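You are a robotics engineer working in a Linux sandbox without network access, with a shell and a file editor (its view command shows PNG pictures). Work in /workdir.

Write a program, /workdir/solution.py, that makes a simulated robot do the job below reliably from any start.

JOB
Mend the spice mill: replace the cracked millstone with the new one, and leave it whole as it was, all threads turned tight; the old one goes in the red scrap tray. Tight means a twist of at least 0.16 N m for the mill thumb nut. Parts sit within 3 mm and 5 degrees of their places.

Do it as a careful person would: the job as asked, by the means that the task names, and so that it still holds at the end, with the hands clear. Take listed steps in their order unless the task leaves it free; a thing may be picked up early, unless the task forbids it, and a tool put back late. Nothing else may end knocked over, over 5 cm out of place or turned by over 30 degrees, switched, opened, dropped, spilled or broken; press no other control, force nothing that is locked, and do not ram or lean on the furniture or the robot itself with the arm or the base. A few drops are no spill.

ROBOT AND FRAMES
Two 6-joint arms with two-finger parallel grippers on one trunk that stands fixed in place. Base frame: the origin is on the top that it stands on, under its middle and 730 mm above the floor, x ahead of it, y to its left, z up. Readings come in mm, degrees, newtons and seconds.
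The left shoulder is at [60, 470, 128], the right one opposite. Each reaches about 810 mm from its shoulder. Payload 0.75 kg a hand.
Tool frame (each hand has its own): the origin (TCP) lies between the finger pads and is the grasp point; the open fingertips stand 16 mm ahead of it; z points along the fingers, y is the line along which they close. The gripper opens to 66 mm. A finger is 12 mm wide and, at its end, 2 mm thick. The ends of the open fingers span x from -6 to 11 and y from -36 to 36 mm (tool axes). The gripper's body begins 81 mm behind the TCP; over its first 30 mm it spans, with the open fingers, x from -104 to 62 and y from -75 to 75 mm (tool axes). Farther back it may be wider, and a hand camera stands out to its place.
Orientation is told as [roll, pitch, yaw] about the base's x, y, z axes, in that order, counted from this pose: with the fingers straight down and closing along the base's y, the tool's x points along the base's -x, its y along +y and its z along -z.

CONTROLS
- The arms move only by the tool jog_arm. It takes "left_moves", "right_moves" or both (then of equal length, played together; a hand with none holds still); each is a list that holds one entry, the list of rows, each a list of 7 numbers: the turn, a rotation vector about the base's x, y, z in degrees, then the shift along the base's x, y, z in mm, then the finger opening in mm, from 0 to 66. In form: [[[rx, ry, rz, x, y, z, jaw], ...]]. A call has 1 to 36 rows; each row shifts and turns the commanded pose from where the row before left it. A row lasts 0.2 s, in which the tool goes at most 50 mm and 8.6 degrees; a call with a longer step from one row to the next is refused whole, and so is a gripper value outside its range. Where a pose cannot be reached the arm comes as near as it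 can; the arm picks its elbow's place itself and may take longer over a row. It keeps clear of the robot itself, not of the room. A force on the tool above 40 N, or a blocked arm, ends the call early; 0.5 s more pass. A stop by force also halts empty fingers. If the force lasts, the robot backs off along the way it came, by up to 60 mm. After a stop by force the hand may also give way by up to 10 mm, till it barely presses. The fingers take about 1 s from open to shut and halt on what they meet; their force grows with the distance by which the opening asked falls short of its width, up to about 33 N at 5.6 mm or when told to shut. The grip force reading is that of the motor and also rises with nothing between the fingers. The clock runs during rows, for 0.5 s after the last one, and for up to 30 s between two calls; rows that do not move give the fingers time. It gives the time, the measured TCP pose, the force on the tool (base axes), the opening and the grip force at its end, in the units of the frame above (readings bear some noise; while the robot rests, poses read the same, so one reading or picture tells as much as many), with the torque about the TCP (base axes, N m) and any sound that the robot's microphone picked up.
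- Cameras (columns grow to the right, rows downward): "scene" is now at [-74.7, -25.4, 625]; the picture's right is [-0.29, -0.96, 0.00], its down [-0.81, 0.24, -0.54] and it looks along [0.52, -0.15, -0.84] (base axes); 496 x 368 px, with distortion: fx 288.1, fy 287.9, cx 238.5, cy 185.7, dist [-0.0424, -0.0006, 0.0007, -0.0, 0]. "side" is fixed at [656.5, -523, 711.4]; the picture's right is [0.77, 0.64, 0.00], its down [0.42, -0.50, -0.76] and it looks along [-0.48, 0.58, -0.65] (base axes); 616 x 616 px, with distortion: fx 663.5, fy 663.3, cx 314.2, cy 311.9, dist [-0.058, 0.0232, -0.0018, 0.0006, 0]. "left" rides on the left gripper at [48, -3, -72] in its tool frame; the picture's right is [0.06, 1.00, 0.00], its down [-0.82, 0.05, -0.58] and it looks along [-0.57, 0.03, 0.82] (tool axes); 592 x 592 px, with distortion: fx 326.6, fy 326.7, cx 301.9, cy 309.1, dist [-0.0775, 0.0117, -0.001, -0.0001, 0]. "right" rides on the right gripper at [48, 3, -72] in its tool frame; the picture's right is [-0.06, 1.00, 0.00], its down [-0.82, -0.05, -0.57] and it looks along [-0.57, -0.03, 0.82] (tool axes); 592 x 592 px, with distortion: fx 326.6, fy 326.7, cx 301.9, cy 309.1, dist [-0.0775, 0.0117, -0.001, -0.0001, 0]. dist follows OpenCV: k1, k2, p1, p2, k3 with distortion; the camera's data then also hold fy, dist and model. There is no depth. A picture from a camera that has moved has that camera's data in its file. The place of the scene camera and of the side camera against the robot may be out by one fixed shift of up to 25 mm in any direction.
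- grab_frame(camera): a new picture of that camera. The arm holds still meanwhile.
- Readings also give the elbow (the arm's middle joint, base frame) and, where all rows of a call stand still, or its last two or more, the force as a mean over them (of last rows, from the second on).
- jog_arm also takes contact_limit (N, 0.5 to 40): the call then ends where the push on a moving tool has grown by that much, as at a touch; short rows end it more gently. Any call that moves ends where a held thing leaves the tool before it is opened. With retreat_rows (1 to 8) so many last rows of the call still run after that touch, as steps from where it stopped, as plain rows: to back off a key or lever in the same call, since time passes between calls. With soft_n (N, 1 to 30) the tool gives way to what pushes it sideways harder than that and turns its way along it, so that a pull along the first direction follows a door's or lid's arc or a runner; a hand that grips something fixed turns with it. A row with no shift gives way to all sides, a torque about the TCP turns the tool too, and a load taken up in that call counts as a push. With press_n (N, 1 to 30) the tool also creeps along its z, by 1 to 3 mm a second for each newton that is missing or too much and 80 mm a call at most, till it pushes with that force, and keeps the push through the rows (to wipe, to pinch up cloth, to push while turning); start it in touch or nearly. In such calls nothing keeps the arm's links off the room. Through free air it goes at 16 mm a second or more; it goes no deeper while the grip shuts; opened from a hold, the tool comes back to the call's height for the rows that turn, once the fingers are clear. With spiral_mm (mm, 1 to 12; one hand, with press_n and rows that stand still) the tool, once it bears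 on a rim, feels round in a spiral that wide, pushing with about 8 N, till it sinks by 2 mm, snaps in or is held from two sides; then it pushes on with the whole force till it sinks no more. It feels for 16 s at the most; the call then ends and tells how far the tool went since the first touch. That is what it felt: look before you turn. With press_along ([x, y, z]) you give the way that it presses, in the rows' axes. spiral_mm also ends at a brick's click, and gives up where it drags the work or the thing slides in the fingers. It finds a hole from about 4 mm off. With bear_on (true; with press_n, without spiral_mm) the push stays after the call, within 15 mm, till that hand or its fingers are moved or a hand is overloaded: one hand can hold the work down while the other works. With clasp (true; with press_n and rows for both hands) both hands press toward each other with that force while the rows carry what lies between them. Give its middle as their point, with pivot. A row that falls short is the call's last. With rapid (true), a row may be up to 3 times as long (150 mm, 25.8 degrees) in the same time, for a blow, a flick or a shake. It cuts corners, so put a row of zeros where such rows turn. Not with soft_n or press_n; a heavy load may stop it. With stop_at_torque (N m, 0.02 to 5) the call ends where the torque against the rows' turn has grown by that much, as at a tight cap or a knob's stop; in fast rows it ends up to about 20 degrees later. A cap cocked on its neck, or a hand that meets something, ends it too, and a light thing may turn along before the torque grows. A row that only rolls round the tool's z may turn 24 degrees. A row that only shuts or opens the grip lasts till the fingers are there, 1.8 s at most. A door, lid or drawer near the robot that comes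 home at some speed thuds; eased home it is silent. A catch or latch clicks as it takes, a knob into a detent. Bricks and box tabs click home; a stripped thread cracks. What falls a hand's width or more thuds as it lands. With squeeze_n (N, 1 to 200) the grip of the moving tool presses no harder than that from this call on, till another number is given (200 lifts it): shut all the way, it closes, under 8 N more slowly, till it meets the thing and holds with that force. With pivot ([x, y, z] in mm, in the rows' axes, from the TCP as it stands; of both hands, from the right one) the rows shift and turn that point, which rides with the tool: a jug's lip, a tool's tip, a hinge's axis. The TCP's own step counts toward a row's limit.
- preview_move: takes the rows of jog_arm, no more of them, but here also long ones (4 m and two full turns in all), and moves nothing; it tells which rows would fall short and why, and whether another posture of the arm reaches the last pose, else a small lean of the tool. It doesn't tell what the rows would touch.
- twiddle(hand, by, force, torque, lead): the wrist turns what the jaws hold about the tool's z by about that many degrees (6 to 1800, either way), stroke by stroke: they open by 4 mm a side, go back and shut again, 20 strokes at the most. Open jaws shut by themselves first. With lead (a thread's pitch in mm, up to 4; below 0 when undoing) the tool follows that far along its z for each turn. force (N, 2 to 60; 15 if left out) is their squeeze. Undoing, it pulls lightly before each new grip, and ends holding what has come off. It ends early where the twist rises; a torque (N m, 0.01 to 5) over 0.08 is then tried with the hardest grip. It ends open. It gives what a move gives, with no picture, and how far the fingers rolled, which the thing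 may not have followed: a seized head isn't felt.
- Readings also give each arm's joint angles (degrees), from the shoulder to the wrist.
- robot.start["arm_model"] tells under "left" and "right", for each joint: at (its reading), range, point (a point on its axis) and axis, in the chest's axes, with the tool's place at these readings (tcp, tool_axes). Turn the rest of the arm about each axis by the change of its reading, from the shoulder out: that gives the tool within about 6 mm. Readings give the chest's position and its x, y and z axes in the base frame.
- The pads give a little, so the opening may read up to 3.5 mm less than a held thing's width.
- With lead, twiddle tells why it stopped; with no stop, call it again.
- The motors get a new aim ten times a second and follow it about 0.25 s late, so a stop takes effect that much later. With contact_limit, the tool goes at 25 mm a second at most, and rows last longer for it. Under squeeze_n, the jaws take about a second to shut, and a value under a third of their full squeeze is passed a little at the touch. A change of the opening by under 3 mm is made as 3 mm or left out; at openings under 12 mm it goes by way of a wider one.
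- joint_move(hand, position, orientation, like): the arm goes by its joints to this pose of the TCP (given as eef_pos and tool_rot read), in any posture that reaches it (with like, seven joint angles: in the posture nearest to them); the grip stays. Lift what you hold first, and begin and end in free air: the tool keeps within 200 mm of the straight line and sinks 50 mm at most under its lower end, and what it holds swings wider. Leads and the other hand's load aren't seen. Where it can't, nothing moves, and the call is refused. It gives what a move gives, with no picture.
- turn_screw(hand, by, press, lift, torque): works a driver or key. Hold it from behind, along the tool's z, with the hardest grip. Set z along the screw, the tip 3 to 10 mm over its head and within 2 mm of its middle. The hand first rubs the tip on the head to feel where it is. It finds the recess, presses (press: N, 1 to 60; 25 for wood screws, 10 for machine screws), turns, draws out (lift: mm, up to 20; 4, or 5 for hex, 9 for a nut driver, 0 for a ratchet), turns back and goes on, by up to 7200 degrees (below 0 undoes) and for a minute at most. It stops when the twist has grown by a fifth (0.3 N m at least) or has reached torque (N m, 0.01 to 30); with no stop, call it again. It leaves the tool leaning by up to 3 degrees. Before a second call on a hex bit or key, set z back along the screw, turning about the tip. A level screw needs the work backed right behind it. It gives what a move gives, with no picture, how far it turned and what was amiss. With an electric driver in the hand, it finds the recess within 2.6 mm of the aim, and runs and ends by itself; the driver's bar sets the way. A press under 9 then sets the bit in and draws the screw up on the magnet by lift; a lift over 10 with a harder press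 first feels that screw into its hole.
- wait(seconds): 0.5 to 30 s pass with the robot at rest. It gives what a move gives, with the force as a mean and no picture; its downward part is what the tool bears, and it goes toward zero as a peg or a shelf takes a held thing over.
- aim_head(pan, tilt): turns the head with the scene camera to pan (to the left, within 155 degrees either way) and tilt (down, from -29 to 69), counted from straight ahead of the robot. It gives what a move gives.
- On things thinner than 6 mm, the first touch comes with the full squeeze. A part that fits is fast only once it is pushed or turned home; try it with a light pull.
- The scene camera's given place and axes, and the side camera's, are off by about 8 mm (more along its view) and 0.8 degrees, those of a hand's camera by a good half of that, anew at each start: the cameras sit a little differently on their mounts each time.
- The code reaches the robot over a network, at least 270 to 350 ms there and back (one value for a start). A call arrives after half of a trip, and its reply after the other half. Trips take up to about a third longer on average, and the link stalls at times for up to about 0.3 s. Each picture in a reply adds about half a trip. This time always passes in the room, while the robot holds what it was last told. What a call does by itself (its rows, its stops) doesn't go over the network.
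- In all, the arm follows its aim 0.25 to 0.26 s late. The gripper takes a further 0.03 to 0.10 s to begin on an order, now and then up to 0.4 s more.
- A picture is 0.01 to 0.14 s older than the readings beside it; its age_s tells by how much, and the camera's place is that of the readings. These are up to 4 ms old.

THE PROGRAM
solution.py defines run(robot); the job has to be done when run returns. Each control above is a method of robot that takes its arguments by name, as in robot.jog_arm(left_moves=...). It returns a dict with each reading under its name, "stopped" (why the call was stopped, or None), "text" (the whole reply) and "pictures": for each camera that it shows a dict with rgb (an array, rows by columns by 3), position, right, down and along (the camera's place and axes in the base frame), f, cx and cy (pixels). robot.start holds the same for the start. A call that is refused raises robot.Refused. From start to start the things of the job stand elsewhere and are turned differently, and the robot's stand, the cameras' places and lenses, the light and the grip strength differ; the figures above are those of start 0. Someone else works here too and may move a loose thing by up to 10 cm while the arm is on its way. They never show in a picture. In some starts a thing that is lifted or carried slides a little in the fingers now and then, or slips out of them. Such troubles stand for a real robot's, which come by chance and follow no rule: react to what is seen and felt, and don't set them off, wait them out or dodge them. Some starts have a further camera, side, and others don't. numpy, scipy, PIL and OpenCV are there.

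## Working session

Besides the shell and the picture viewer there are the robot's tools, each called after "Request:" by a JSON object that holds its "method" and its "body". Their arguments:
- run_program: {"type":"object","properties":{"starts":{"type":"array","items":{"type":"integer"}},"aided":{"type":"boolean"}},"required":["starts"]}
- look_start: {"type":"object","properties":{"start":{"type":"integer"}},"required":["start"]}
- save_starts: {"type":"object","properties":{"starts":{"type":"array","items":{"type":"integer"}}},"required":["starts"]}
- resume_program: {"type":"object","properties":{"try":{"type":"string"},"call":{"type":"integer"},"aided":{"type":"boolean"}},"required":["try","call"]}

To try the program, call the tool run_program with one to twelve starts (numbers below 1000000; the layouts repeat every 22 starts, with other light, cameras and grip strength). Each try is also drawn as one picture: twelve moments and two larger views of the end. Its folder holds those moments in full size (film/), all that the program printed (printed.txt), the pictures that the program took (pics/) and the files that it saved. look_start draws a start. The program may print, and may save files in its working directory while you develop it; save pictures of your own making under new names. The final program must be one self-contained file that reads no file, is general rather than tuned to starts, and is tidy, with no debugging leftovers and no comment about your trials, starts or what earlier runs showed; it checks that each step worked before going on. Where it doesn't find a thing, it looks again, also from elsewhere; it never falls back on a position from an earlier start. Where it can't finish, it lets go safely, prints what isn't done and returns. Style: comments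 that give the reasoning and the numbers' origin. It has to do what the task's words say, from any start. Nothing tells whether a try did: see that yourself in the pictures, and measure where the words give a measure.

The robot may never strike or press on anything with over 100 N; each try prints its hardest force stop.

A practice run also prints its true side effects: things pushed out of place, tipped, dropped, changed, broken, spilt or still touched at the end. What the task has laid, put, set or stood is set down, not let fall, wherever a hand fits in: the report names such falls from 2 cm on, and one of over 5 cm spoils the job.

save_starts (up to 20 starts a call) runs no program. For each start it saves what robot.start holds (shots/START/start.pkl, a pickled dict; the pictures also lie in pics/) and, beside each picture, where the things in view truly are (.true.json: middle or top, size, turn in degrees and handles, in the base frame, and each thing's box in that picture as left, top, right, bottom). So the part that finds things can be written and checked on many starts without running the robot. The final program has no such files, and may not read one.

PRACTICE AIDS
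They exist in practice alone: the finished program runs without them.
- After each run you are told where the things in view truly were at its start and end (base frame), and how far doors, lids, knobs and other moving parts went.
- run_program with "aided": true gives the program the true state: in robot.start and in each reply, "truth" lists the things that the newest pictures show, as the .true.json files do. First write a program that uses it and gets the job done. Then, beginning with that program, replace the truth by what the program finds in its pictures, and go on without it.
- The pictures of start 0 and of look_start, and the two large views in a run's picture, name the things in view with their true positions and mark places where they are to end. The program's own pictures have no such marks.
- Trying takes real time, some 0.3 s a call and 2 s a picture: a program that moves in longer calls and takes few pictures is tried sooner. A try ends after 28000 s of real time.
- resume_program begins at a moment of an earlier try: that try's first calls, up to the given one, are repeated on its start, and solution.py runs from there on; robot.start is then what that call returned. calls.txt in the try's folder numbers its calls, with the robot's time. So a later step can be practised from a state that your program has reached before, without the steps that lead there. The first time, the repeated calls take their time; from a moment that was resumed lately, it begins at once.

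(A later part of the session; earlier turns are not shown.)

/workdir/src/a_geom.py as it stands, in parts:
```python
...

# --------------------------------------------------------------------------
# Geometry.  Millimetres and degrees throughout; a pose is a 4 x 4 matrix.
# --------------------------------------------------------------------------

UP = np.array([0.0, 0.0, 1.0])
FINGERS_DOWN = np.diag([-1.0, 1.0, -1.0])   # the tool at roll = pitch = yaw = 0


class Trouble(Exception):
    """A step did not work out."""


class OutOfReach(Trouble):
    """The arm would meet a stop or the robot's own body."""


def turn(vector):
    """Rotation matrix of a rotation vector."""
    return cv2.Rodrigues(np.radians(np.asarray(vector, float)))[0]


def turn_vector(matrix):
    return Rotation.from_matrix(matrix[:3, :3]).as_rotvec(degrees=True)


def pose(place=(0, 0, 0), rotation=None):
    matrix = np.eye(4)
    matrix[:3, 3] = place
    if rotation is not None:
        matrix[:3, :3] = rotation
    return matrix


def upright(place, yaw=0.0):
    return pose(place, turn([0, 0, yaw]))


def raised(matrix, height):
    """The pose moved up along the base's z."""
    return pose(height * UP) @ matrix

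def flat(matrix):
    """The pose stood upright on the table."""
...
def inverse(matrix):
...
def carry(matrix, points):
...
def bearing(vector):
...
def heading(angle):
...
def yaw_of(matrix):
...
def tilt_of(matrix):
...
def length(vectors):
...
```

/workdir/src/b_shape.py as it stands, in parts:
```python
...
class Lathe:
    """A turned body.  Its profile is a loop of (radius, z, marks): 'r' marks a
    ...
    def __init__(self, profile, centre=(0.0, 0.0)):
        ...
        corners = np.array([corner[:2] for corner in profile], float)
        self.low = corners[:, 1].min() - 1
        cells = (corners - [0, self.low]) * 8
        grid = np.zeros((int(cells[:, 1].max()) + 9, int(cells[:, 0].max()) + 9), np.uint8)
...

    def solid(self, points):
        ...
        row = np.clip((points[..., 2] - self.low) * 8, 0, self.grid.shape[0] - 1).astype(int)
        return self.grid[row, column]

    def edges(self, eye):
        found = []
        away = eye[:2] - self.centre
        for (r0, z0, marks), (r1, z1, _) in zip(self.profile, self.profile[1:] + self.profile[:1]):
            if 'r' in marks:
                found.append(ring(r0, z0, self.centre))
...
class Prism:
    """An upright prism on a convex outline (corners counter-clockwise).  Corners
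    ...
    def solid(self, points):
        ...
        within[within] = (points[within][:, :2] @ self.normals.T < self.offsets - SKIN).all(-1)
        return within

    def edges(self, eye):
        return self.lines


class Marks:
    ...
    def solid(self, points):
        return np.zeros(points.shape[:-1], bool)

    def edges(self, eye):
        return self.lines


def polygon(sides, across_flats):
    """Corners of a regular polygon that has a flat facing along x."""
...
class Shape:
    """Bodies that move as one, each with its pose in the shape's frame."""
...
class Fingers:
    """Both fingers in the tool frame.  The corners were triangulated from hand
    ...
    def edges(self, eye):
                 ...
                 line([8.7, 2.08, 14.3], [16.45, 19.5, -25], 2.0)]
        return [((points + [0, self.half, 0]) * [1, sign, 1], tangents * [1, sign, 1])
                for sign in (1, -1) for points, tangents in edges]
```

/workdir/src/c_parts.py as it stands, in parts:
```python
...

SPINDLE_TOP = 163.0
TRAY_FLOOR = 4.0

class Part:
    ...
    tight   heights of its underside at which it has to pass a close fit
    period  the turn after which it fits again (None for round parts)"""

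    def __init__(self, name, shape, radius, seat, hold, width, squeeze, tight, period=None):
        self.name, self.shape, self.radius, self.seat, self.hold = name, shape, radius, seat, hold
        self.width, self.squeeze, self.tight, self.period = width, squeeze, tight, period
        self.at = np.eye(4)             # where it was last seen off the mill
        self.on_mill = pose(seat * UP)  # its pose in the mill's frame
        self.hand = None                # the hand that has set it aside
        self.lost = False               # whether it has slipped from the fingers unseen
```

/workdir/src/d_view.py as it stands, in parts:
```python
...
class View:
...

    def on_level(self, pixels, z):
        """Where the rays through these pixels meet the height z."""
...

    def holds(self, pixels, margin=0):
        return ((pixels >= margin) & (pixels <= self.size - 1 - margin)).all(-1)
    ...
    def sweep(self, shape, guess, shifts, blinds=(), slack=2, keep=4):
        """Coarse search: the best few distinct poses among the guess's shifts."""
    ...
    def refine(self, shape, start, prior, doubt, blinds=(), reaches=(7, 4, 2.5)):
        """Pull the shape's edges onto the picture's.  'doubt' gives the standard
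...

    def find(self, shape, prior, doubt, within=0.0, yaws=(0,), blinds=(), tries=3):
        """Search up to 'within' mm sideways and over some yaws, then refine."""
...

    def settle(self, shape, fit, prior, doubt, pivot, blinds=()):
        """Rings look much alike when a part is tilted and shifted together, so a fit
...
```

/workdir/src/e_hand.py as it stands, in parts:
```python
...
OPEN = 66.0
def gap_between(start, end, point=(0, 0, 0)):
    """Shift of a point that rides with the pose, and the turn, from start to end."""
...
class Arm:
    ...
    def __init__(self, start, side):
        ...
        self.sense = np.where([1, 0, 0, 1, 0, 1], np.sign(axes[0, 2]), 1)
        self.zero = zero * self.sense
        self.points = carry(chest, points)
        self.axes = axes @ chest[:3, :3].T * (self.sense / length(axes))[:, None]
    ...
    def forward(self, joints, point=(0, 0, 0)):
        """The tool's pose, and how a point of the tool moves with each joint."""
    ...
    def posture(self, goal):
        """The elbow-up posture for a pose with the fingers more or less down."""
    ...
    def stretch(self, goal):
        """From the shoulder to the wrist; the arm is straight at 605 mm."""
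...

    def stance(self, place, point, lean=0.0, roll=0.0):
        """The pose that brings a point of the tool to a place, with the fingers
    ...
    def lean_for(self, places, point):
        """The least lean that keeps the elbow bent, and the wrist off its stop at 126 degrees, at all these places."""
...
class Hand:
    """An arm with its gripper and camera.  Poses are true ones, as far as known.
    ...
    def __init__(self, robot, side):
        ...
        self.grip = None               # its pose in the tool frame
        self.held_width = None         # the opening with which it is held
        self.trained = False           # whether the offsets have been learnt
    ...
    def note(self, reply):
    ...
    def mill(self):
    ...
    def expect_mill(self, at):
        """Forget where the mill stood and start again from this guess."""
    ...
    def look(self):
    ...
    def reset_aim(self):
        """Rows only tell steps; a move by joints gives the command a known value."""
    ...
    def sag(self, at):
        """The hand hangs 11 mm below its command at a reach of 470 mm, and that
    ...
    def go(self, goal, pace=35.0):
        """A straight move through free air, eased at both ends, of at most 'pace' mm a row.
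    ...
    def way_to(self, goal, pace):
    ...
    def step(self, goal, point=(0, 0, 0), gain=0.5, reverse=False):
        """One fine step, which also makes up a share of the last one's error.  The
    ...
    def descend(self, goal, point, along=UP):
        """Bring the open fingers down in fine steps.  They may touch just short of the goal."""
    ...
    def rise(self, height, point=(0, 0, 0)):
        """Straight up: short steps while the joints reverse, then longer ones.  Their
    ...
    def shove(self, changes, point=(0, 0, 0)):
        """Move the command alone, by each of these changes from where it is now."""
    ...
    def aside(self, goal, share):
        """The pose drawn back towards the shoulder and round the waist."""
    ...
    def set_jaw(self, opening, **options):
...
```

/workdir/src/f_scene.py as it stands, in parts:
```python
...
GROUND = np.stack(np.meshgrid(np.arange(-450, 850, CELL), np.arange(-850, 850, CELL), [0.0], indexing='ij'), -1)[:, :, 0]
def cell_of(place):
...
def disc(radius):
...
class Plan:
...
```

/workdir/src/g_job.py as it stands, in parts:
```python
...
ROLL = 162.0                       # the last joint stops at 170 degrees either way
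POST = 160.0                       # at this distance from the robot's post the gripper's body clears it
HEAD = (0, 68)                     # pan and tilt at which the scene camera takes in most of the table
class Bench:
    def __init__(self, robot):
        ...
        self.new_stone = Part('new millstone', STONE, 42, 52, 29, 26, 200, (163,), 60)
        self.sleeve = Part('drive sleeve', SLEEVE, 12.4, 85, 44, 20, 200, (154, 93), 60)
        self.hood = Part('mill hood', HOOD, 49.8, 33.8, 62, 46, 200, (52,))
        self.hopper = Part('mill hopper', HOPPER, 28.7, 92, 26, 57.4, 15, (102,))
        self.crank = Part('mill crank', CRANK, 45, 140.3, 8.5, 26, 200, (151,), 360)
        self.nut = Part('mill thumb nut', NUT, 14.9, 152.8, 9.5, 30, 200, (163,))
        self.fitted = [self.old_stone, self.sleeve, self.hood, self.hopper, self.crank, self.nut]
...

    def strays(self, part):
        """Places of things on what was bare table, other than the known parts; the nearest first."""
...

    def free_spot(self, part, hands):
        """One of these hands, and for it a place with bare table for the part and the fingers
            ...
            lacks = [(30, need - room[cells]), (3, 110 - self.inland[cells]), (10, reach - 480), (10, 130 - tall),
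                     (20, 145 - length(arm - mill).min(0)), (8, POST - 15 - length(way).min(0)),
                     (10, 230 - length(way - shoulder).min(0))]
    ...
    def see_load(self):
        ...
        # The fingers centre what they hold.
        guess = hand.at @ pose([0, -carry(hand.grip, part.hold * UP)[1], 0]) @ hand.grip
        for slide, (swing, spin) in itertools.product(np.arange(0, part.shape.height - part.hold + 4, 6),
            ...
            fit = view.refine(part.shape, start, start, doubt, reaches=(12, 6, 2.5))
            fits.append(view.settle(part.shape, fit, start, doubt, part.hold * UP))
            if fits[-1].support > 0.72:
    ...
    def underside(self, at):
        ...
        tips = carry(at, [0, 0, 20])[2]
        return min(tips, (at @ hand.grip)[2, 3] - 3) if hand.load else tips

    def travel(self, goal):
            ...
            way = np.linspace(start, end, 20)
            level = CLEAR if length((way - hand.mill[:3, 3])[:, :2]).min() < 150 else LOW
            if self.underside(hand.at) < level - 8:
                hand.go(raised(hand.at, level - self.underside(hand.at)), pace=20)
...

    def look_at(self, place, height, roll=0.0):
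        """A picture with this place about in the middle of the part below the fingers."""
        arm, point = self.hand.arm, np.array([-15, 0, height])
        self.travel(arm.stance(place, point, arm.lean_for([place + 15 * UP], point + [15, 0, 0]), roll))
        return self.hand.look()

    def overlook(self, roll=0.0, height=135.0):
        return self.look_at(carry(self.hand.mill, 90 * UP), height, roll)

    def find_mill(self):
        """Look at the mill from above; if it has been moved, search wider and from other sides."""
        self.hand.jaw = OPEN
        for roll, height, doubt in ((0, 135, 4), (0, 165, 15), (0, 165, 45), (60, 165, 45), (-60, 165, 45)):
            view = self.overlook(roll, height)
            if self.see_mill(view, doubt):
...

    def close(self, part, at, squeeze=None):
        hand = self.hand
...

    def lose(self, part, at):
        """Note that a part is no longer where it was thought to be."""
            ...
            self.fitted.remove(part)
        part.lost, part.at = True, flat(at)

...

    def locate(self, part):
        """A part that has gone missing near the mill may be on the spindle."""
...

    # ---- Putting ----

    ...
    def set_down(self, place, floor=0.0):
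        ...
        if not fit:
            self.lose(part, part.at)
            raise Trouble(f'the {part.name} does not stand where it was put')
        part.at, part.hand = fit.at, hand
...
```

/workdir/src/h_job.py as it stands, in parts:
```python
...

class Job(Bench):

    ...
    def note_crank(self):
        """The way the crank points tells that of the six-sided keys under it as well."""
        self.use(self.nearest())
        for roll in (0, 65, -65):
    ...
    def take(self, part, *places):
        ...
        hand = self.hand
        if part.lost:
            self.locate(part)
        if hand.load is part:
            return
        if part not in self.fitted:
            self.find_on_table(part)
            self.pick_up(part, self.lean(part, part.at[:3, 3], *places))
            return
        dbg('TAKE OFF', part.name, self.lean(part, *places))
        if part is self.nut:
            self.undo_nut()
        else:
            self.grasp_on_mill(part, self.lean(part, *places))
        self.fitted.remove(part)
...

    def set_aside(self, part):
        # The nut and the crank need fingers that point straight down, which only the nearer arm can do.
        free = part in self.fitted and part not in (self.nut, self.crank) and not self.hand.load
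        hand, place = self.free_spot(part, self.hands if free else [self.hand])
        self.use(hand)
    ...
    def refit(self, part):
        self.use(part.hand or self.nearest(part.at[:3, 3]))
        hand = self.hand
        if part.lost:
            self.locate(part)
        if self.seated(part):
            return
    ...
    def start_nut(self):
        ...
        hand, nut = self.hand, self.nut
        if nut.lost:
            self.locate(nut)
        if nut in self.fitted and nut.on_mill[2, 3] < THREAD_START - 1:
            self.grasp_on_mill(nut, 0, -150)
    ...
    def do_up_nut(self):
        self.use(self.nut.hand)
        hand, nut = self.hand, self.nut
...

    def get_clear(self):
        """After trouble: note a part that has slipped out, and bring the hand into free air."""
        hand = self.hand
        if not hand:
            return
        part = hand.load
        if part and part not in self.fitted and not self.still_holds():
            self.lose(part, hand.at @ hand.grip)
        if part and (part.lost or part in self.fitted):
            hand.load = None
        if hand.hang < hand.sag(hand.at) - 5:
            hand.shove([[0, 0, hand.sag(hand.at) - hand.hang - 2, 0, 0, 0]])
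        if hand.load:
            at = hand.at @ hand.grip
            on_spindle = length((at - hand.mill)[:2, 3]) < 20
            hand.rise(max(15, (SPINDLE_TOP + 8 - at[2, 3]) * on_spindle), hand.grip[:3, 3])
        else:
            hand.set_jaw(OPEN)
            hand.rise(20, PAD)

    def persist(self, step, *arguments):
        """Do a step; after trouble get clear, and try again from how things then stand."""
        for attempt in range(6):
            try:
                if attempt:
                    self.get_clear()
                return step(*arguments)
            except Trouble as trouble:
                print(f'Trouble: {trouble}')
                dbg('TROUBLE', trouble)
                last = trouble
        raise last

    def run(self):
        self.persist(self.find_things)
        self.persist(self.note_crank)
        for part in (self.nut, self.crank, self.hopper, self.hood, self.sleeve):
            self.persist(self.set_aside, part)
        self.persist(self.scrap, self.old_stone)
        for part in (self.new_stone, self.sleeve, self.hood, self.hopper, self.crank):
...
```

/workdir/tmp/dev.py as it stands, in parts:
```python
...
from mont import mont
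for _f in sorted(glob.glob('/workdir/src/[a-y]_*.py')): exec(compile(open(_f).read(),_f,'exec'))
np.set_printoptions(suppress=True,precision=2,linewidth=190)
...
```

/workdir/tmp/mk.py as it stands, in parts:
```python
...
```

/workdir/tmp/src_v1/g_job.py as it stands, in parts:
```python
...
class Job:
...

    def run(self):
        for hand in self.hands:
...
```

View /workdir/tmp/m.png

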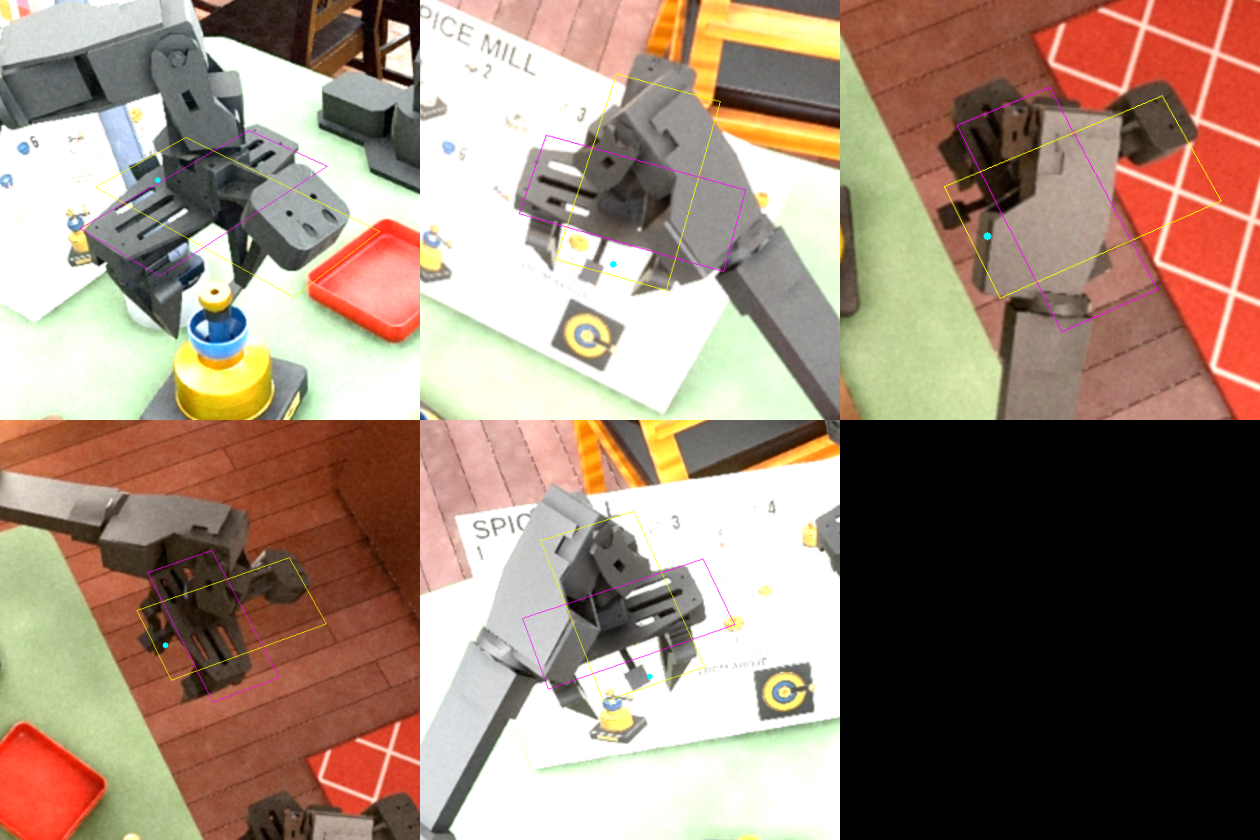

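```bash
cd /workdir && git mv 2>/dev/null; mv src/h_job.py src/i_job.py && cat > tmp/sub.py <<'EOF'
def sub(f,a,b):
    f='/workdir/src/'+f; s=open(f).read(); assert s.count(a)==1,(f,a,s.count(a)); open(f,'w').write(s.replace(a,b))
def cut(f,a,z,b):
    """replace from the start of a up to (not including) z"""
    f='/workdir/src/'+f; s=open(f).read(); assert s.count(a)==1,(f,a,s.count(a)); i=s.index(a); j=s.index(z,i+1) if z else len(s); open(f,'w').write(s[:i]+b+s[j:])
A,B,C,D,E,F,G,H,I='a_geom.py b_shape.py c_parts.py d_view.py e_hand.py f_scene.py g_job.py h_astray.py i_job.py'.split()
EOF
python3 - <<'EOF'
exec(open('tmp/sub.py').read())
# ---- shapes
sub(B,'''        self.low = corners[:, 1].min() - 1
''','''        self.low, (self.radius, self.top) = corners[:, 1].min() - 1, corners.max(0)
''')
sub(B,'''        return self.grid[row, column]

''','''        return self.grid[row, column]

    def gaps(self, points):
        return np.max([length(points[:, :2] - self.centre) - self.radius,
                       points[:, 2] - self.top, self.low - points[:, 2]], 0)

''')
sub(B,'''        return within

''','''        return within

    def gaps(self, points):
        return np.maximum((points[:, :2] @ self.normals.T - self.offsets).max(1), points[:, 2] - self.z1)

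''')
sub(B,'''        return np.zeros(points.shape[:-1], bool)

''','''        return np.zeros(points.shape[:-1], bool)

    def gaps(self, points):
        return np.full(len(points), np.inf)

''')
sub(B,'''    def edges(self, eye):
        return [(carry(at, points), tangents @ at[:3, :3].T) for body, at in self.bodies
                for points, tangents in body.edges(carry(inverse(at), eye))]
''','''    def gaps(self, points):
        """About how far the points are from the shape, with turned bodies taken as full cylinders."""
        return np.min([body.gaps(carry(inverse(at), points)) for body, at in self.bodies], 0)

    def edges(self, eye):
        return [(carry(at, points), tangents @ at[:3, :3].T) for body, at in self.bodies
                for points, tangents in body.edges(carry(inverse(at), eye))]

    def foot(self, at):
        """The point under the shape's middle at the height of its lowest edge."""
        points = carry(at, np.vstack([points for points, _ in self.edges(1000 * UP)]))
        return np.r_[(points.min(0) + points.max(0))[:2] / 2, points[:, 2].min()]

    def laid(self, place, tilt, towards, spin=0):
        """The pose in which it rests on a place with its top tilted towards a bearing."""
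        at = pose(rotation=turn(tilt * heading(towards + 90)) @ turn((towards + spin) * UP))
        return pose(place - self.foot(at)) @ at
''')
sub(B,'''        return [((points + [0, self.half, 0]) * [1, sign, 1], tangents * [1, sign, 1])
                for sign in (1, -1) for points, tangents in edges]
''','''        return [((points + [0, self.half, 0]) * [1, sign, 1], tangents * [1, sign, 1])
                for sign in (1, -1) for points, tangents in edges]

    def hull(self):
        """Points along the fingers' four long edges."""
        return np.array([(x, sign * (self.half + y), 16 - back) for back in (0, 4, 10, 18, 28, 40, 55, 70)
                         for x in (-1.5 - 0.37 * back, 8.4 + 0.2 * back)
                         for y in (0.1 * back, 2 + 0.46 * back) for sign in (1, -1)])


# Points round the rest of the gripper, from the task's figures: the fingers' rail, the mount
# that stands out on one side, the camera on the other, and the wrist behind them.
GRIPPER = np.array([*itertools.product((-30, 0, 30), (-75, -45, 45, 75), (-81, -111)),
                    *itertools.product((-104, -80, -55), (-30, 0, 30), (-81, -111)),
                    *itertools.product((40, 62), (-12, 12), (-70,)),
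                    *itertools.product((-35, 35), (-35, 35), (-160, -210))], float)
''')
# ---- parts
sub(C,'''
SPINDLE_TOP''','''
# Things that are only kept clear of: the tray's walls, the robot's post and the foot of an arm.
WALLS = Shape([Prism(polygon(4, 2) * size + sign * np.array(middle), 0, 30, ())
               for size, middle in (((79, 3), (0, 66)), ((3, 69), (76, 0))) for sign in (1, -1)], 30)
POST = Shape([Lathe([(0, 0, ''), (radius, 0, ''), (radius, top, ''), (0, top, '')])
              for radius, top in ((56, 70), (28, 600))], 600)
FOOT = Shape([Lathe([(0, 0, ''), (radius, 0, ''), (radius, top, ''), (0, top, '')])
              for radius, top in ((105, 22), (55, 200))], 200)

SPINDLE_TOP''')
cut(C,'''    period  the turn after''',None,'''    period  the turn after which it fits again (None for round parts)
    rests   the ways it can lie when it has fallen over: its tilt, and its turn about its own axis"""

    def __init__(self, name, shape, radius, seat, hold, width, squeeze, tight, period=None, rests=()):
        self.name, self.shape, self.radius, self.seat, self.hold = name, shape, radius, seat, hold
        self.width, self.squeeze, self.tight, self.period, self.rests = width, squeeze, tight, period, rests
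        self.at = np.eye(4)             # where it was last seen off the mill
        self.on_mill = pose(seat * UP)  # its pose in the mill's frame
        self.hand = None                # the hand that has set it aside
        self.lost = False               # whether it has to be looked for, and perhaps stood up again
        self.awkward = False            # whether it lies where it cannot be taken in the usual way
        self.tried = []                 # poses of the tool in which picking it up has failed
''')
# ---- view
cut(D,'''    def on_level(''','''    def holds(''','')
cut(D,'''    def find(self''','''    def settle(''','''    def starts(self, shape, guesses, within, blinds, tries):
        """The likeliest poses up to 'within' mm sideways of these guesses."""
        # Steps of about three pixels, coarser (with wider edges) for a wide search.
        pixel = length(carry(guesses[0], shape.height / 2 * UP) - self.at[:3, 3]) / self.focal[0]
        slack = int(np.clip(within / pixel / 25, 2, 5))
        ticks = np.arange(0, within + 1e-6, 1.4 * slack * pixel)
        ticks = np.r_[-ticks[:0:-1], ticks]
        shifts = np.array([(x, y, 0) for x in ticks for y in ticks])
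        starts = [start for guess in guesses for start in self.sweep(shape, guess, shifts, blinds, slack, min(tries, 5))]
        return [at for _, at in sorted(starts, key=lambda start: -start[0])[:tries]]

    def find(self, shape, prior, doubt, within, yaws=(0,), blinds=(), tries=3):
        """Search sideways and over some yaws, then refine."""
        starts = self.starts(shape, [prior @ upright((0, 0, 0), yaw) for yaw in yaws], within, blinds, tries)
        return max((self.refine(shape, start, prior, doubt, blinds) for start in starts), key=lambda fit: fit.score)

''')
# ---- arm
sub(E,'''        self.zero = zero * self.sense
''','''        self.zero, self.range = zero * self.sense, np.array(model['range'], float)[self.MOVING]
''')
sub(E,'''    def stance(self''','''    def reaches(self, goal):
        """Whether a pose leaves each joint 10 degrees from its stops, and the wrist bent."""
        joints = self.posture(goal)
        return (self.stretch(goal) < 588 and abs(gap_between(self.forward(joints)[0], goal)).max() < 0.5
                and joints[4] > 15 and (abs(joints - self.range.mean(1)) < np.ptp(self.range, axis=1) / 2 - 10).all())

    def stance(self''')
sub(E,'''        self.held_width = None ''','''        self.handle = None             # its point between the pads
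        self.held_width = None ''')
# ---- bench
s=open('src/g_job.py').read().replace('POST = 160.0 ','BERTH = 160.0').replace('> POST)','> BERTH)').replace('(8, POST - 15','(8, BERTH - 15'); open('src/g_job.py','w').write(s)
sub(G,"(154, 93), 60)","(154, 93), 60, [(91, 0)])")
sub(G,"46, 200, (52,))","46, 200, (52,), None, [(90, 0), (137, 0), (180, 0)])")
sub(G,"57.4, 15, (102,))","57.4, 15, (102,), None, [(54, 0), (90, 0), (180, 0)])")
sub(G,"(151,), 360)","(151,), 360, [(90, 90), (90, -90)])")
sub(G,"30, 200, (163,))","30, 200, (163,), None, [(90, 0), (180, 0)])")
cut(G,'''    def strays(''','''    def free_spot(''','')
sub(G,"guess = hand.at @ pose([0, -carry(hand.grip, part.hold * UP)[1], 0]) @ hand.grip","guess = hand.at @ pose([0, -carry(hand.grip, hand.handle)[1], 0]) @ hand.grip")
sub(G,"fits.append(view.settle(part.shape, fit, start, doubt, part.hold * UP))","fits.append(view.settle(part.shape, fit, start, doubt, hand.handle))")
sub(G,'''        return min(tips, (at @ hand.grip)[2, 3] - 3) if hand.load else tips
''','''        return min(tips, hand.load.shape.foot(at @ hand.grip)[2] - 2) if hand.load else tips

    def crowding(self, at, opening, part=None):
        """By how many mm in all the gripper at this pose lacks room: 3 mm are wanted round
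        the fingers and 14 round its body.  The part that it is after does not count."""
        fingers = Fingers(opening).hull()
        points, wanted = carry(at, np.vstack([fingers, GRIPPER])), np.repeat([3, 14], [len(fingers), len(GRIPPER)])
        things = [(self.mill_shape([part]), self.hand.mill), (WALLS, self.tray), (POST, np.eye(4))]
        things += [(FOOT, pose(hand.arm.shoulder * [1, 1, 0])) for hand in self.hands]
        things += [(other.shape, other.at) for other in self.parts if other not in (part, *self.fitted)]
        gaps = [shape.gaps(carry(inverse(place), points)) for shape, place in things]
        gaps += [self.leaflet[cell_of(points - self.shift)], points[:, 2] + 3 * (wanted < 14)]
        return sum(max(0, (wanted - gap).max()) for gap in gaps)
''')
sub(G,'''            level = CLEAR if length((way - hand.mill[:3, 3])[:, :2]).min() < 150 else LOW
''','''            berth = 150 + 100 * max(length(at[:2, 2]) for at in (hand.at, goal))   # a leaning hand needs more
            level = CLEAR if length((way - hand.mill[:3, 3])[:, :2]).min() < berth else LOW
''')
cut(G,'''    def look_at(''','''    def overlook(''','''    def look_at(self, place, height, roll=0.0):
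        """A picture with this place about in the middle of the part below the fingers;
        from higher up or farther back if something is in the gripper's way."""
        arm, options = self.hand.arm, []
        for up, back in sorted(itertools.product((0, 30, 60, 100), (0, 35, 70)), key=sum):
            point = np.array([-15 - back, 0, height + up])
            goal = arm.stance(place, point, arm.lean_for([place + 15 * UP], point + [15, 0, 0]), roll)
            options.append((self.crowding(goal, self.hand.jaw), goal))
            if options[-1][0] < 1:
                break
        self.travel(min(options, key=lambda option: option[0])[1])
        return self.hand.look()

''')
cut(G,'''    def close(self''','''    def lose(''','''    def close(self, part, at, squeeze=None, handle=None, width=None):
        hand = self.hand
        hand.set_jaw(0, squeeze_n=squeeze or part.squeeze)
        dbg(' close', part.name, gap_between(hand.goal, hand.at), hand.width, hand.reply[hand.side + '_grip_force'])
        if not -4.5 < hand.width - (width or part.width) < 2:
            raise Trouble(f'the fingers did not close on the {part.name}')
        hand.load, hand.grip, hand.held_width = part, inverse(hand.at) @ at, hand.width
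        hand.handle = part.hold * UP if handle is None else handle

    def open(self):
        hand = self.hand
        hand.load = None
        hand.set_jaw(hand.held_width + 19)

''')
cut(G,'''    def locate(self''','''    # ---- Putting ----''','''    def strangers(self, part, fits):
        """Leave out fits that are really something else: the mill's bed and the other stone
        look much like a stone, and the hood's neck or the hopper a little like the nut."""
        others = [(other.shape, other.at) for other in self.parts if other not in (part, *self.fitted)]
        others.append((self.mill_shape(), self.hand.mill))
        return [fit for fit in fits if fit and all(
            shape.gaps(carry(inverse(at) @ fit.at, [part.shape.height / 2 * UP]))[0] > -3 for shape, at in others)]

    def find_on_table(self, part):
        """Look for a part where it was left, and as far round about as someone may have moved it."""
        hand, place = self.hand, part.at[:3, 3] * [1, 1, 0]
        hand.jaw = OPEN
        view = self.look_at(place + part.shape.height * UP, 120)
        for within in (25, 120):
            fit = self.see_part(view, part, upright(place + 3 * UP, yaw_of(part.at)), within,
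                                range(0, part.period or 1, 15), [(self.mill_shape(), hand.mill)], 10)
            if self.strangers(part, [fit]):
                part.at = fit.at
                return
        part.lost = True
        raise Trouble(f'the {part.name} is not where it was left')

    def pick_up(self, part, grasp, hover, handle=None, width=None):
        """Take a part from the table; grasp(pose) gives the tool's pose for it."""
        hand, goal, before = self.hand, grasp(part.at), part.at
        dbg('PICK UP', part.name, hand.arm.posture(goal))
        way = part.at[:3, 2] if handle is None else -goal[:3, 2]
        hand.jaw = min(OPEN, (width or part.width) + 20)
        part.tried.append(goal)
        self.approach(pose(hover * way) @ goal, PAD)
        fit = self.see_part(hand.look(), part, part.at, 6)
        if not fit or length(gap_between(goal, grasp(fit.at), PAD)[:2]) > 8:
            raise Trouble(f'the {part.name} has moved')
        part.at = fit.at
        hand.descend(grasp(part.at), PAD, way)
        self.close(part, part.at, None, handle, width)
        part.tried = []
        hand.rise(15, PAD)
        self.see_load()

''')
sub(G,"hand, goal, before = self.hand, grasp(part.at), part.at","hand, goal = self.hand, grasp(part.at)")
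open('src/h_astray.py','w').write('''

# --------------------------------------------------------------------------
# Parts that have gone astray: finding them, and standing them up again.
# --------------------------------------------------------------------------

KNOB = np.array([66.0, 0.0, 24.5])   # the crank's knob, 20 mm thick, by which it is held when it has fallen over
LEANS = np.arange(-50, 51, 2.5)      # beyond these the gripper's body would be lower than the table


def leaning(place, towards, lean):
    """The tool with its pads at a place, its fingers pointing down and by 'lean' towards a bearing."""
    rotation = turn(-lean * heading(towards + 90)) @ turn(towards * UP) @ FINGERS_DOWN
    return pose(place - rotation @ PAD, rotation)


def erecting(grip):
    """The lean at which a part that is held like this stands upright."""
    return np.degrees(np.arctan2(-grip[0, 2], -grip[2, 2]))


class Recovery(Bench):

    def on_spindle(self, part):
        """Whether a part that has gone missing near the mill has dropped onto the spindle."""
        hand = self.hand
        if length((part.at - hand.mill)[:2, 3]) > 110:
            return False
        view = self.overlook()
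        self.see_mill(view)
        fits = [self.see_part(view, part, upright(carry(hand.mill, height * UP), yaw_of(part.at)), 5,
                              range(0, part.period or 1, 15), [(self.mill_shape(), hand.mill)], 6, 0.55)
                for height in (part.seat, *part.tight)]
        fit = max(filter(None, fits), key=lambda fit: fit.score, default=None)
        if not fit or length((fit.at - hand.mill)[:2, 3]) > 8 or tilt_of(fit.at) > 15:
            return False
        part.on_mill = inverse(hand.mill) @ fit.at
        self.fitted.append(part)
        self.see_on_mill(view, part)
        return True

    def strays(self, part):
        """Places of things on what was bare table: those that are not known parts first, then the nearest."""
        new = cv2.erode(self.bare.astype(np.uint8), disc(5)) & ~self.survey().bare
        _, _, sizes, middles = cv2.connectedComponentsWithStats(new.astype(np.uint8))
        places = [(GROUND[int(row), int(column)] + self.shift) * [1, 1, 0]
                  for (column, row), size in zip(middles[1:], sizes[1:, 4]) if size > 8]
        known = [other.at[:3, 3] for other in self.parts if other not in (part, *self.fitted)]
        dbg(' strays', places)
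        return sorted(places, key=lambda place: (any(length((place - other)[:2]) < 55 for other in known),
                                                 length(place - part.at[:3, 3])))

    def places_to_look(self, part):
        """Where it was last, what the head sees, and then the places that are hidden from the head."""
        last = part.at[:3, 3] * [1, 1, 0]
        yield last
        yield from self.strays(part)[:5]
        yield from (self.hand.mill[:3, 3] + 110 * heading(angle) for angle in range(0, 360, 90))
        yield self.tray[:3, 3]
        yield from (last + 170 * heading(angle) for angle in range(0, 360, 60))

    def see_anyhow(self, view, part, place, within, heights):
        """The best fit over all the ways in which the part may lie, flat or propped on something."""
        shape, blinds, fits = part.shape, [(self.mill_shape(), self.hand.mill)], []
        for height, (tilt, spin) in itertools.product(heights, [(0, 0), *part.rests, (20, 0), (45, 0)]):
            bearings = range(0, 360 if 0 < tilt < 180 else part.period or 1, 15)
            guesses = [shape.laid(place + height * UP, tilt, towards, spin) for towards in bearings]
            # A propped part has more freedom to fit by chance, so it has to fit better.
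            propped = tilt in (20, 45)
            doubt = (10, 10, 6) + (8 if propped else 3,) * 2 + (8,)
            for start in view.starts(shape, guesses, within, blinds, 3):
                fits.append((view.refine(shape, start, start, doubt, blinds, (10, 5, 2.5)), start, doubt, 0.04 * propped))
        fits = sorted(fits, key=lambda fit: fit[3] - fit[0].score)[:6]
        fits = [(view.settle(shape, fit, start, doubt, part.hold * UP, blinds), bias) for fit, start, doubt, bias in fits]
        dbg(' anyhow', part.name, [(*shape.foot(f.at).round().astype(int).tolist(), round(tilt_of(f.at)), round(f.support, 2), round(f.score, 2)) for f, _ in fits[:4]], tru(part.name))
        fits = [fit for fit, bias in sorted(fits, key=lambda fit: fit[1] - fit[0].score)
                if fit.support > 0.62 and fit.count > 40 and shape.foot(fit.at)[2] > -12]
        return next(iter(self.strangers(part, fits)), None)

    def search(self, part):
        """Find a part, however it lies: first from afar, then from close by to be sure."""
        for place in self.places_to_look(part):
            if length((place - self.hand.arm.shoulder)[:2]) > 620:
                self.use(self.nearest(place))
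            hand = self.hand
            if not 150 < length((place - hand.arm.shoulder)[:2]) < 750 or length(place) < 60:
                continue
            hand.jaw = OPEN
            heights = (2, 35, 70, 105) if length(place - hand.mill[:3, 3]) < 130 else (2,)
            fit = self.see_anyhow(self.look_at(place, 170), part, place, 110, heights)
            for roll in (0, 70, -70) if fit else ():
                foot = part.shape.foot(fit.at)
                part.at = fit.at   # so that the hand keeps clear of it
                view = self.look_at(foot, 2 * min(part.radius, 30) + 55, roll)
                close = self.see_anyhow(view, part, foot * [1, 1, 0], 15, (2, foot[2]) if foot[2] > 8 else (2,))
                if close:
                    part.at = close.at
                    return
        raise Trouble(f'the {part.name} is not to be found')

    def handy(self, part, lean):
        """Whether a part on the table can be taken in the usual way."""
        goal = self.grasp(part, part.at, lean)
        crowding = self.crowding(goal, min(OPEN, part.width + 20), part)
        dbg(' handy', part.name, tilt_of(part.at), len(part.tried), self.hand.arm.reaches(goal), crowding)
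        return tilt_of(part.at) < 20 and len(part.tried) < 2 and self.hand.arm.reaches(goal) and crowding < 9

    def easiest(self, options, opening, part):
        """Of some (cost, tool's pose, label), the label of the best that the arm can take up.
        A mm of room that is lacking counts like 2 degrees, and so does a pose that has failed before."""
        arm, best = self.hand.arm, (np.inf, None)
        for cost, goal, label in sorted(options, key=lambda option: option[0]):
            crowding = self.crowding(goal, opening, part) if cost < best[0] else np.inf
            cost += 2 * crowding + sum(max(0, 50 - length(gap_between(goal, tried)[3:])) for tried in part.tried)
            if cost < best[0] and crowding < 25 and arm.reaches(goal) and arm.reaches(raised(goal, 70)):
                best = min(best, (cost + 0.04 * abs(arm.posture(goal)[[3, 5]]).sum(), label), key=lambda option: option[0])
        dbg(' easiest', best)
        if best[1] is None:
            raise Trouble(f'the hand cannot get at the {part.name}')
        return best[1]

    def pick_up_anyhow(self, part):
        """Take a part across a level diameter, leaning towards its top as far as is needed to right it."""
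        handle, width = (KNOB, 20) if part is self.crank else (part.hold * UP, part.width)

        def grasp(at, side, lean):
            # An upright or upturned part can be taken from any side; a lying one only along its axis.
            towards = side + (bearing(at[:3, 2]) if lying else 0)
            goal = leaning(carry(at, handle), towards, lean)
            tips = carry(goal, Fingers(width).hull())[:, 2].min()
            return raised(goal, max(0, part.shape.foot(at)[2] + 1 - tips))

        lying, options = 20 < tilt_of(part.at) < 160, []
        for side, lean in itertools.product(range(0, 360, 180 if lying else 20), LEANS[::2]):
            goal = grasp(part.at, side, lean)
            # It is set down more easily with the camera's side low, by up to 50 degrees, than the mount's, by 38.
            erect = erecting(inverse(goal) @ part.at)
            options.append((max(0, erect - 50, -38 - erect) + 0.15 * (abs(lean) + abs(erect)), goal, (side, lean)))
        side, lean = self.easiest(options, min(OPEN, width + 20), part)
        self.pick_up(part, lambda at: grasp(at, side, lean), part.radius + 15, handle, width)

    def set_down_anyhow(self, place):
        """Set the held part down upright, or else on its side as a step towards that."""
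        hand, part, options = self.hand, self.hand.load, []
        if length((hand.at - hand.mill)[:2, 3]) < 80:
            hand.rise(CLEAR - self.underside(hand.at), PAD)
        for towards, lean in itertools.product(range(0, 360, 30), LEANS):
            at = leaning(place, towards, lean) @ hand.grip
            at = pose(place - part.shape.foot(at)) @ at
            cost = min(tilt / 2 + 2 * abs(tilt_of(at) - tilt) for tilt, _ in [(0, 0), *part.rests])
            options.append((cost, at @ inverse(hand.grip), at))
        at = self.easiest(options, hand.width + 19, part)
        self.bring(raised(at, 18))
        self.see_load()
        dbg('LAY', part.name, tilt_of(at), tilt_of(hand.at @ hand.grip), hand.joints)
        if not self.lower(at, (3, -3), -14):
            raise Trouble(f'the {part.name} did not touch down')
        self.ease_off()
        self.let_go()

    def retrieve(self, part):
        """Find a lost part, and leave it upright and in a place where it is easily taken.  The
        hand turns it by up to 90 degrees at a time, so one that is upside down takes two goes."""
        if self.hand.load is not part and self.on_spindle(part):
            part.lost = False
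        for _ in range(5):
            if not part.lost:
                return
            if self.hand.load is not part:
                self.search(part)
                if not part.awkward and self.handy(part, self.lean(part, part.at[:3, 3])):
                    part.lost, part.hand = False, self.hand
                    return
            place = self.free_spot(part, [self.hand])[1] + self.shift
            if self.hand.load is not part:
                self.pick_up_anyhow(part)
            self.set_down_anyhow(place)
            part.awkward = False
        raise Trouble(f'the {part.name} cannot be stood up')
''')
# ---- job
sub(I,"class Job(Bench):","class Job(Recovery):")
sub(I,'''        if part.lost:
            self.locate(part)
        if hand.load is part:
            return
        if part not in self.fitted:
            self.find_on_table(part)
            self.pick_up(part, self.lean(part, part.at[:3, 3], *places))
            return
''','''        if hand.load is part:
            return
        if part not in self.fitted:
            self.find_on_table(part)
            lean = self.lean(part, part.at[:3, 3], *places)
            if not self.handy(part, lean):
                part.lost = part.awkward = True
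                raise Trouble(f'the {part.name} lies awkwardly')
            self.pick_up(part, lambda at: self.grasp(part, at, lean), self.hover(part))
            return
''')
sub(I,'''        self.use(part.hand or self.nearest(part.at[:3, 3]))
        hand = self.hand
        if part.lost:
            self.locate(part)
''','''        self.use(self.nearest() if part is self.crank else part.hand or self.nearest(part.at[:3, 3]))
        hand = self.hand
''')
sub(I,'''        if nut.lost:
            self.locate(nut)
''','')
sub(I,"self.use(self.nut.hand)","self.use(self.nearest())")
cut(I,'''    def get_clear(''','''    def run(self''','''    def get_clear(self):
        """After trouble: note a part that has slipped out, and bring the hand into free air."""
        hand = self.hand
        part = hand.load
        if part and part not in self.fitted and not self.still_holds():
            self.lose(part, hand.at @ hand.grip)
            hand.load = None
        if part in self.fitted:
            hand.load = None
        if hand.hang < hand.sag(hand.at) - 5:
            hand.shove([[0, 0, hand.sag(hand.at) - hand.hang - 2, 0, 0, 0]])
        try:
            if hand.load:
                at = hand.at @ hand.grip
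                on_spindle = length((at - hand.mill)[:2, 3]) < 20
                hand.rise(max(15, (SPINDLE_TOP + 8 - at[2, 3]) * on_spindle), hand.grip[:3, 3])
            else:
                hand.set_jaw(OPEN)
                hand.rise(20, PAD)
        except OutOfReach:
            hand.go(hand.aside(raised(hand.at, 40), 15), pace=10)

    def persist(self, step, *arguments):
        """Do a step; after trouble get clear, and try again from how things then stand."""
        for attempt in range(8):
            try:
                if attempt and self.hand:
                    self.get_clear()
                for part in self.parts:
                    if part.lost:
                        self.retrieve(part)
                return step(*arguments)
            except Trouble as trouble:
                print(f'Trouble: {trouble}')
                dbg('TROUBLE', trouble)
                last = trouble
        raise last

''')
EOF
python3 tmp/names.py; cat tmp/names.py | head -30
```

```text
undefined set()
attrs set()
unused {'on_level'}
# crude undefined-name / attribute check
import ast,builtins,sys
src=open('/workdir/solution.py').read(); t=ast.parse(src)
top=set(dir(builtins))
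for n in ast.walk(t):
    if isinstance(n,(ast.FunctionDef,ast.ClassDef)): top.add(n.name)
    elif isinstance(n,ast.Name) and isinstance(n.ctx,ast.Store): top.add(n.id)
    elif isinstance(n,ast.arg): top.add(n.arg)
    elif isinstance(n,ast.alias): top.add((n.asname or n.name).split('.')[0])
    elif isinstance(n,ast.ExceptHandler) and n.name: top.add(n.name)
print('undefined',{n.id for n in ast.walk(t) if isinstance(n,ast.Name) and n.id not in top})
att={n.attr for n in ast.walk(t) if isinstance(n,ast.Attribute) and isinstance(n.ctx,ast.Store)}|{n.name for n in ast.walk(t) if isinstance(n,ast.FunctionDef)}|{x.id for c in ast.walk(t) if isinstance(c,ast.ClassDef) for a in c.body if isinstance(a,ast.Assign) for x in a.targets if isinstance(x,ast.Name)}
def root(n): return n.id if isinstance(n,ast.Name) else n.attr if isinstance(n,ast.Attribute) else ''
print('attrs',{(root(n.value),n.attr) for n in ast.walk(t) if isinstance(n,ast.Attribute) and root(n.value) in ('self','hand','part','arm','view','fit','nut','plan','other','carrier') and n.attr not in att})
used={n.attr for n in ast.walk(t) if isinstance(n,ast.Attribute) and isinstance(n.ctx,ast.Load)}|{n.id for n in ast.walk(t) if isinstance(n,ast.Name) and isinstance(n.ctx,ast.Load)}
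print('unused',{n.name for n in ast.walk(t) if isinstance(n,(ast.FunctionDef,ast.ClassDef)) and n.name not in used and not n.name.startswith('__')}|{n.attr for n in ast.walk(t) if isinstance(n,ast.Attribute) and isinstance(n.ctx,ast.Store) and n.attr not in used})
```

```bash
cd /workdir && python3 - <<'EOF'
exec(open('tmp/sub.py').read())
cut(G,'''    def strangers(''','''    def find_on_table(''','''    def strangers(self, part, fits):
        """Leave out fits that are really something else: the mill's bed and the other stone
        look much like a stone, and the hood's neck or the hopper a little like the nut."""
        others = [other for other in self.parts if other not in (part, *self.fitted)]
        middles = [(fit, carry(fit.at, [part.shape.height / 2 * UP])) for fit in fits if fit]
        return [fit for fit, middle in middles
                if (length((middle[0] - self.hand.mill[:3, 3])[:2]) > 20 or 20 < tilt_of(fit.at) < 160)
                and all(other.shape.gaps(carry(inverse(other.at), middle))[0] > -3 for other in others)]

''')
cut(G,'''    def crowding(''','''        things = [''','''    def crowding(self, at, opening, part=None, room=(3, 14)):
        """By how many mm in all the gripper at this pose lacks the room that is wanted
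        round its fingers and round its body.  The part that it is after does not count."""
        fingers = Fingers(opening).hull()
        points, wanted = carry(at, np.vstack([fingers, GRIPPER])), np.repeat(room, [len(fingers), len(GRIPPER)])
''')
sub(G,"points[:, 2] + 3 * (wanted < 14)]","np.r_[wanted[:len(fingers)], points[len(fingers):, 2]]]")
sub(G,"self.crowding(goal, self.hand.jaw), goal","self.crowding(goal, self.hand.jaw, room=(12, 7)), goal")
sub(G,"        part.lost, part.at = True, flat(at)","        part.lost, part.at, part.hand = True, flat(at), None")
sub(H,"2 * min(part.radius, 30) + 55","3 * min(part.radius, 35) + 12")
sub(H,"                    part.lost, part.hand = False, self.hand\n","                    part.lost = False\n")
sub(H,"            part.awkward = False\n","            part.awkward, part.hand = False, self.hand\n")
sub(I,'''    def set_aside(self, part):
''','''    def set_aside(self, part):
        if part.hand:
            return
''')
sub(G,'''        part.lost = True
        raise Trouble(f'the {part.name} is not where''','''        self.lose(part, part.at)
        raise Trouble(f'the {part.name} is not where''')
EOF
cat > tmp/x_slip.py <<'EOF'

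# practice of the recovery: let parts go on their way, as if they had slipped
def main(r):
    rng=np.random.default_rng(int(abs(r.start['right_eef_pos'][0]*1000+r.start['left_eef_pos'][2]*77)))
    j=Job(r); armed=set(); go=Hand.go
    def slipping(hand,goal,pace=35.0):
        part=hand.load
        if part not in armed or length((goal-hand.at)[:2,3])<100: return go(hand,goal,pace)
        armed.remove(part)
        aims=hand.way_to(raised(goal,hand.sag(goal)),pace)
        far=np.array([length((hand.arm.forward(a+hand.state[:6])[0]-hand.mill)[:2,3]) for a in aims])
        k=int(rng.choice(np.flatnonzero(far>min(LEAST,far.max()-1))))
        poses=[hand.arm.forward(a)[0] for a in [hand.aim]+aims[:k+2]]
        rows=[[*np.roll(gap_between(a,b),3).tolist(),0.0 if i<k else min(66,hand.width+12)] for i,(a,b) in enumerate(zip(poses,poses[1:]))]
        rows=[[*(np.array(x[:6])/2).tolist(),x[6]] for x in rows for _ in (0,1)] if max(length(np.array(x[:3])) for x in rows)>8.4 or max(length(np.array(x[3:6])) for x in rows)>49 else rows
        for i in range(0,len(rows),36): hand.note(r.jog_arm(**{hand.side+'_moves':[rows[i:i+36]]}))
        hand.note(r.jog_arm(**{hand.side+'_moves':[[[0,0,0,0,0,0,0]]]})); hand.reset_aim()
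        dbg('DROP',part.name,far[k])
        raise Trouble('let go on purpose')
    Hand.go=slipping
    j.persist(j.find_things); j.persist(j.note_crank)
    for part in (j.nut,j.crank,j.hopper,j.hood,j.sleeve):
        armed.add(part)
        try: j.persist(j.set_aside,part); dbg('DONE',part.name,tru(part.name))
        except Trouble:
            dbg('GAVE UP',part.name,tru(part.name)); part.lost=False
            if j.hand.load: j.hand.load=None; j.hand.set_jaw(OPEN)
    j.survey()
LEAST=60
EOF
sed -i 's/for attempt in range(8):\n            try/XX/' src/i_job.py; python3 tmp/mk.py tmp/x_slip.py; python3 tmp/names.py; cat > tmp/t_plan.py <<'EOF'
exec(open('tmp/dev.py').read())
def dbg(*a): print('   ',*a)
def tru(n): return ''
st,T=shot(0)
class R: start=st
j=Job(R); j.hand=h=j.hands[1]; h.expect_mill(upright((176,-84,0),109)); j.tray=upright((186,186,0),89); j.leaflet=np.full(GROUND.shape[:2],999.); j.crank_yaw=0; j.new_stone.at=upright((124,-318,10))
j.fitted=[j.old_stone]
for part,tilt,spin in ((j.sleeve,91,0),(j.crank,90,90),(j.nut,180,0),(j.nut,90,0),(j.hopper,180,0),(j.hood,137,0)):
  for tw in (0,120,240):
    part.at=part.shape.laid(np.array([290,-230,0.]),tilt,tw,spin); print(part.name,tilt,tw); t=time.time()
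    def pick(part,grasp,hover,handle,width):
        g=grasp(part.at); h.load=part; h.grip=inverse(g)@part.at; h.width=h.held_width=width; print('    pick',h.arm.posture(g).round(),'pad z',carry(g,PAD)[2].round(1))
    j.pick_up=pick; j.pick_up_anyhow(part)
    class Z(Exception): pass
    def bring(at): print('    put',h.arm.posture(at@inverse(h.grip)).round(),'tilt',round(tilt_of(at)),'%.1fs'%(time.time()-t)); raise Z
    j.bring=bring; e=j.easiest; j.easiest=lambda *a:e(*a)
    dbg0=dbg
    def dbg(*a): pass
    try: j.set_down_anyhow(np.array([255,-200,0.]))
    except Z: pass
    dbg=dbg0; part.at=np.eye(4)
EOF
OMP_NUM_THREADS=1 python3 tmp/t_plan.py | sed -E 's/ +/ /g; s/np.float64//g' | paste -sd' ' | sed -E 's/s (drive|mill)/s\n\1/g' | cut -c1-220
```

```text
undefined set()
attrs set()
unused set()
drive sleeve 91 0  easiest ((16.469736304666267), (0, (-40.0)))  pick [32. 32. 95. 20. 89. 25.] pad z 11.8  put [ 37. 28. 95. 28. 99. -149.] tilt 1 0.4s
drive sleeve 91 120  easiest ((46.841327165652956), (180, (30.0)))  pick [ 63. 19. 112. -27. 69. 137.] pad z 11.8Traceback (most recent call last):
  File "/workdir/tmp/t_plan.py", line 19, in <module>
    try: j.set_down_anyhow(np.array([255,-200,0.]))
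         ~~~~~~~~~~~~~~~~~^^^^^^^^^^^^^^^^^^^^^^^^^
  File "/workdir/src/h_astray.py", line 152, in set_down_anyhow
    at = self.easiest(options, hand.width + 19, part)
  File "/workdir/tmp/t_plan.py", line 16, in <lambda>
    j.bring=bring; e=j.easiest; j.easiest=lambda *a:e(*a)
                                                    ~^^^^
  File "/workdir/tmp/t_plan.py", line 16, in <lambda>
    j.bring=bring; e=j.easiest; j.easiest=lambda *a:e(*a)
                                                    ~^^^^
  File "/workdir/tmp/t_plan.py", line 16, in <lambda>
    j.bring=bring; e=j.easiest; j.easiest=lambda *a:e(*a)
                                                    ~^^^^
  [Previous line repeated 995 more times]
RecursionError: maximum recursion depth exceeded
```

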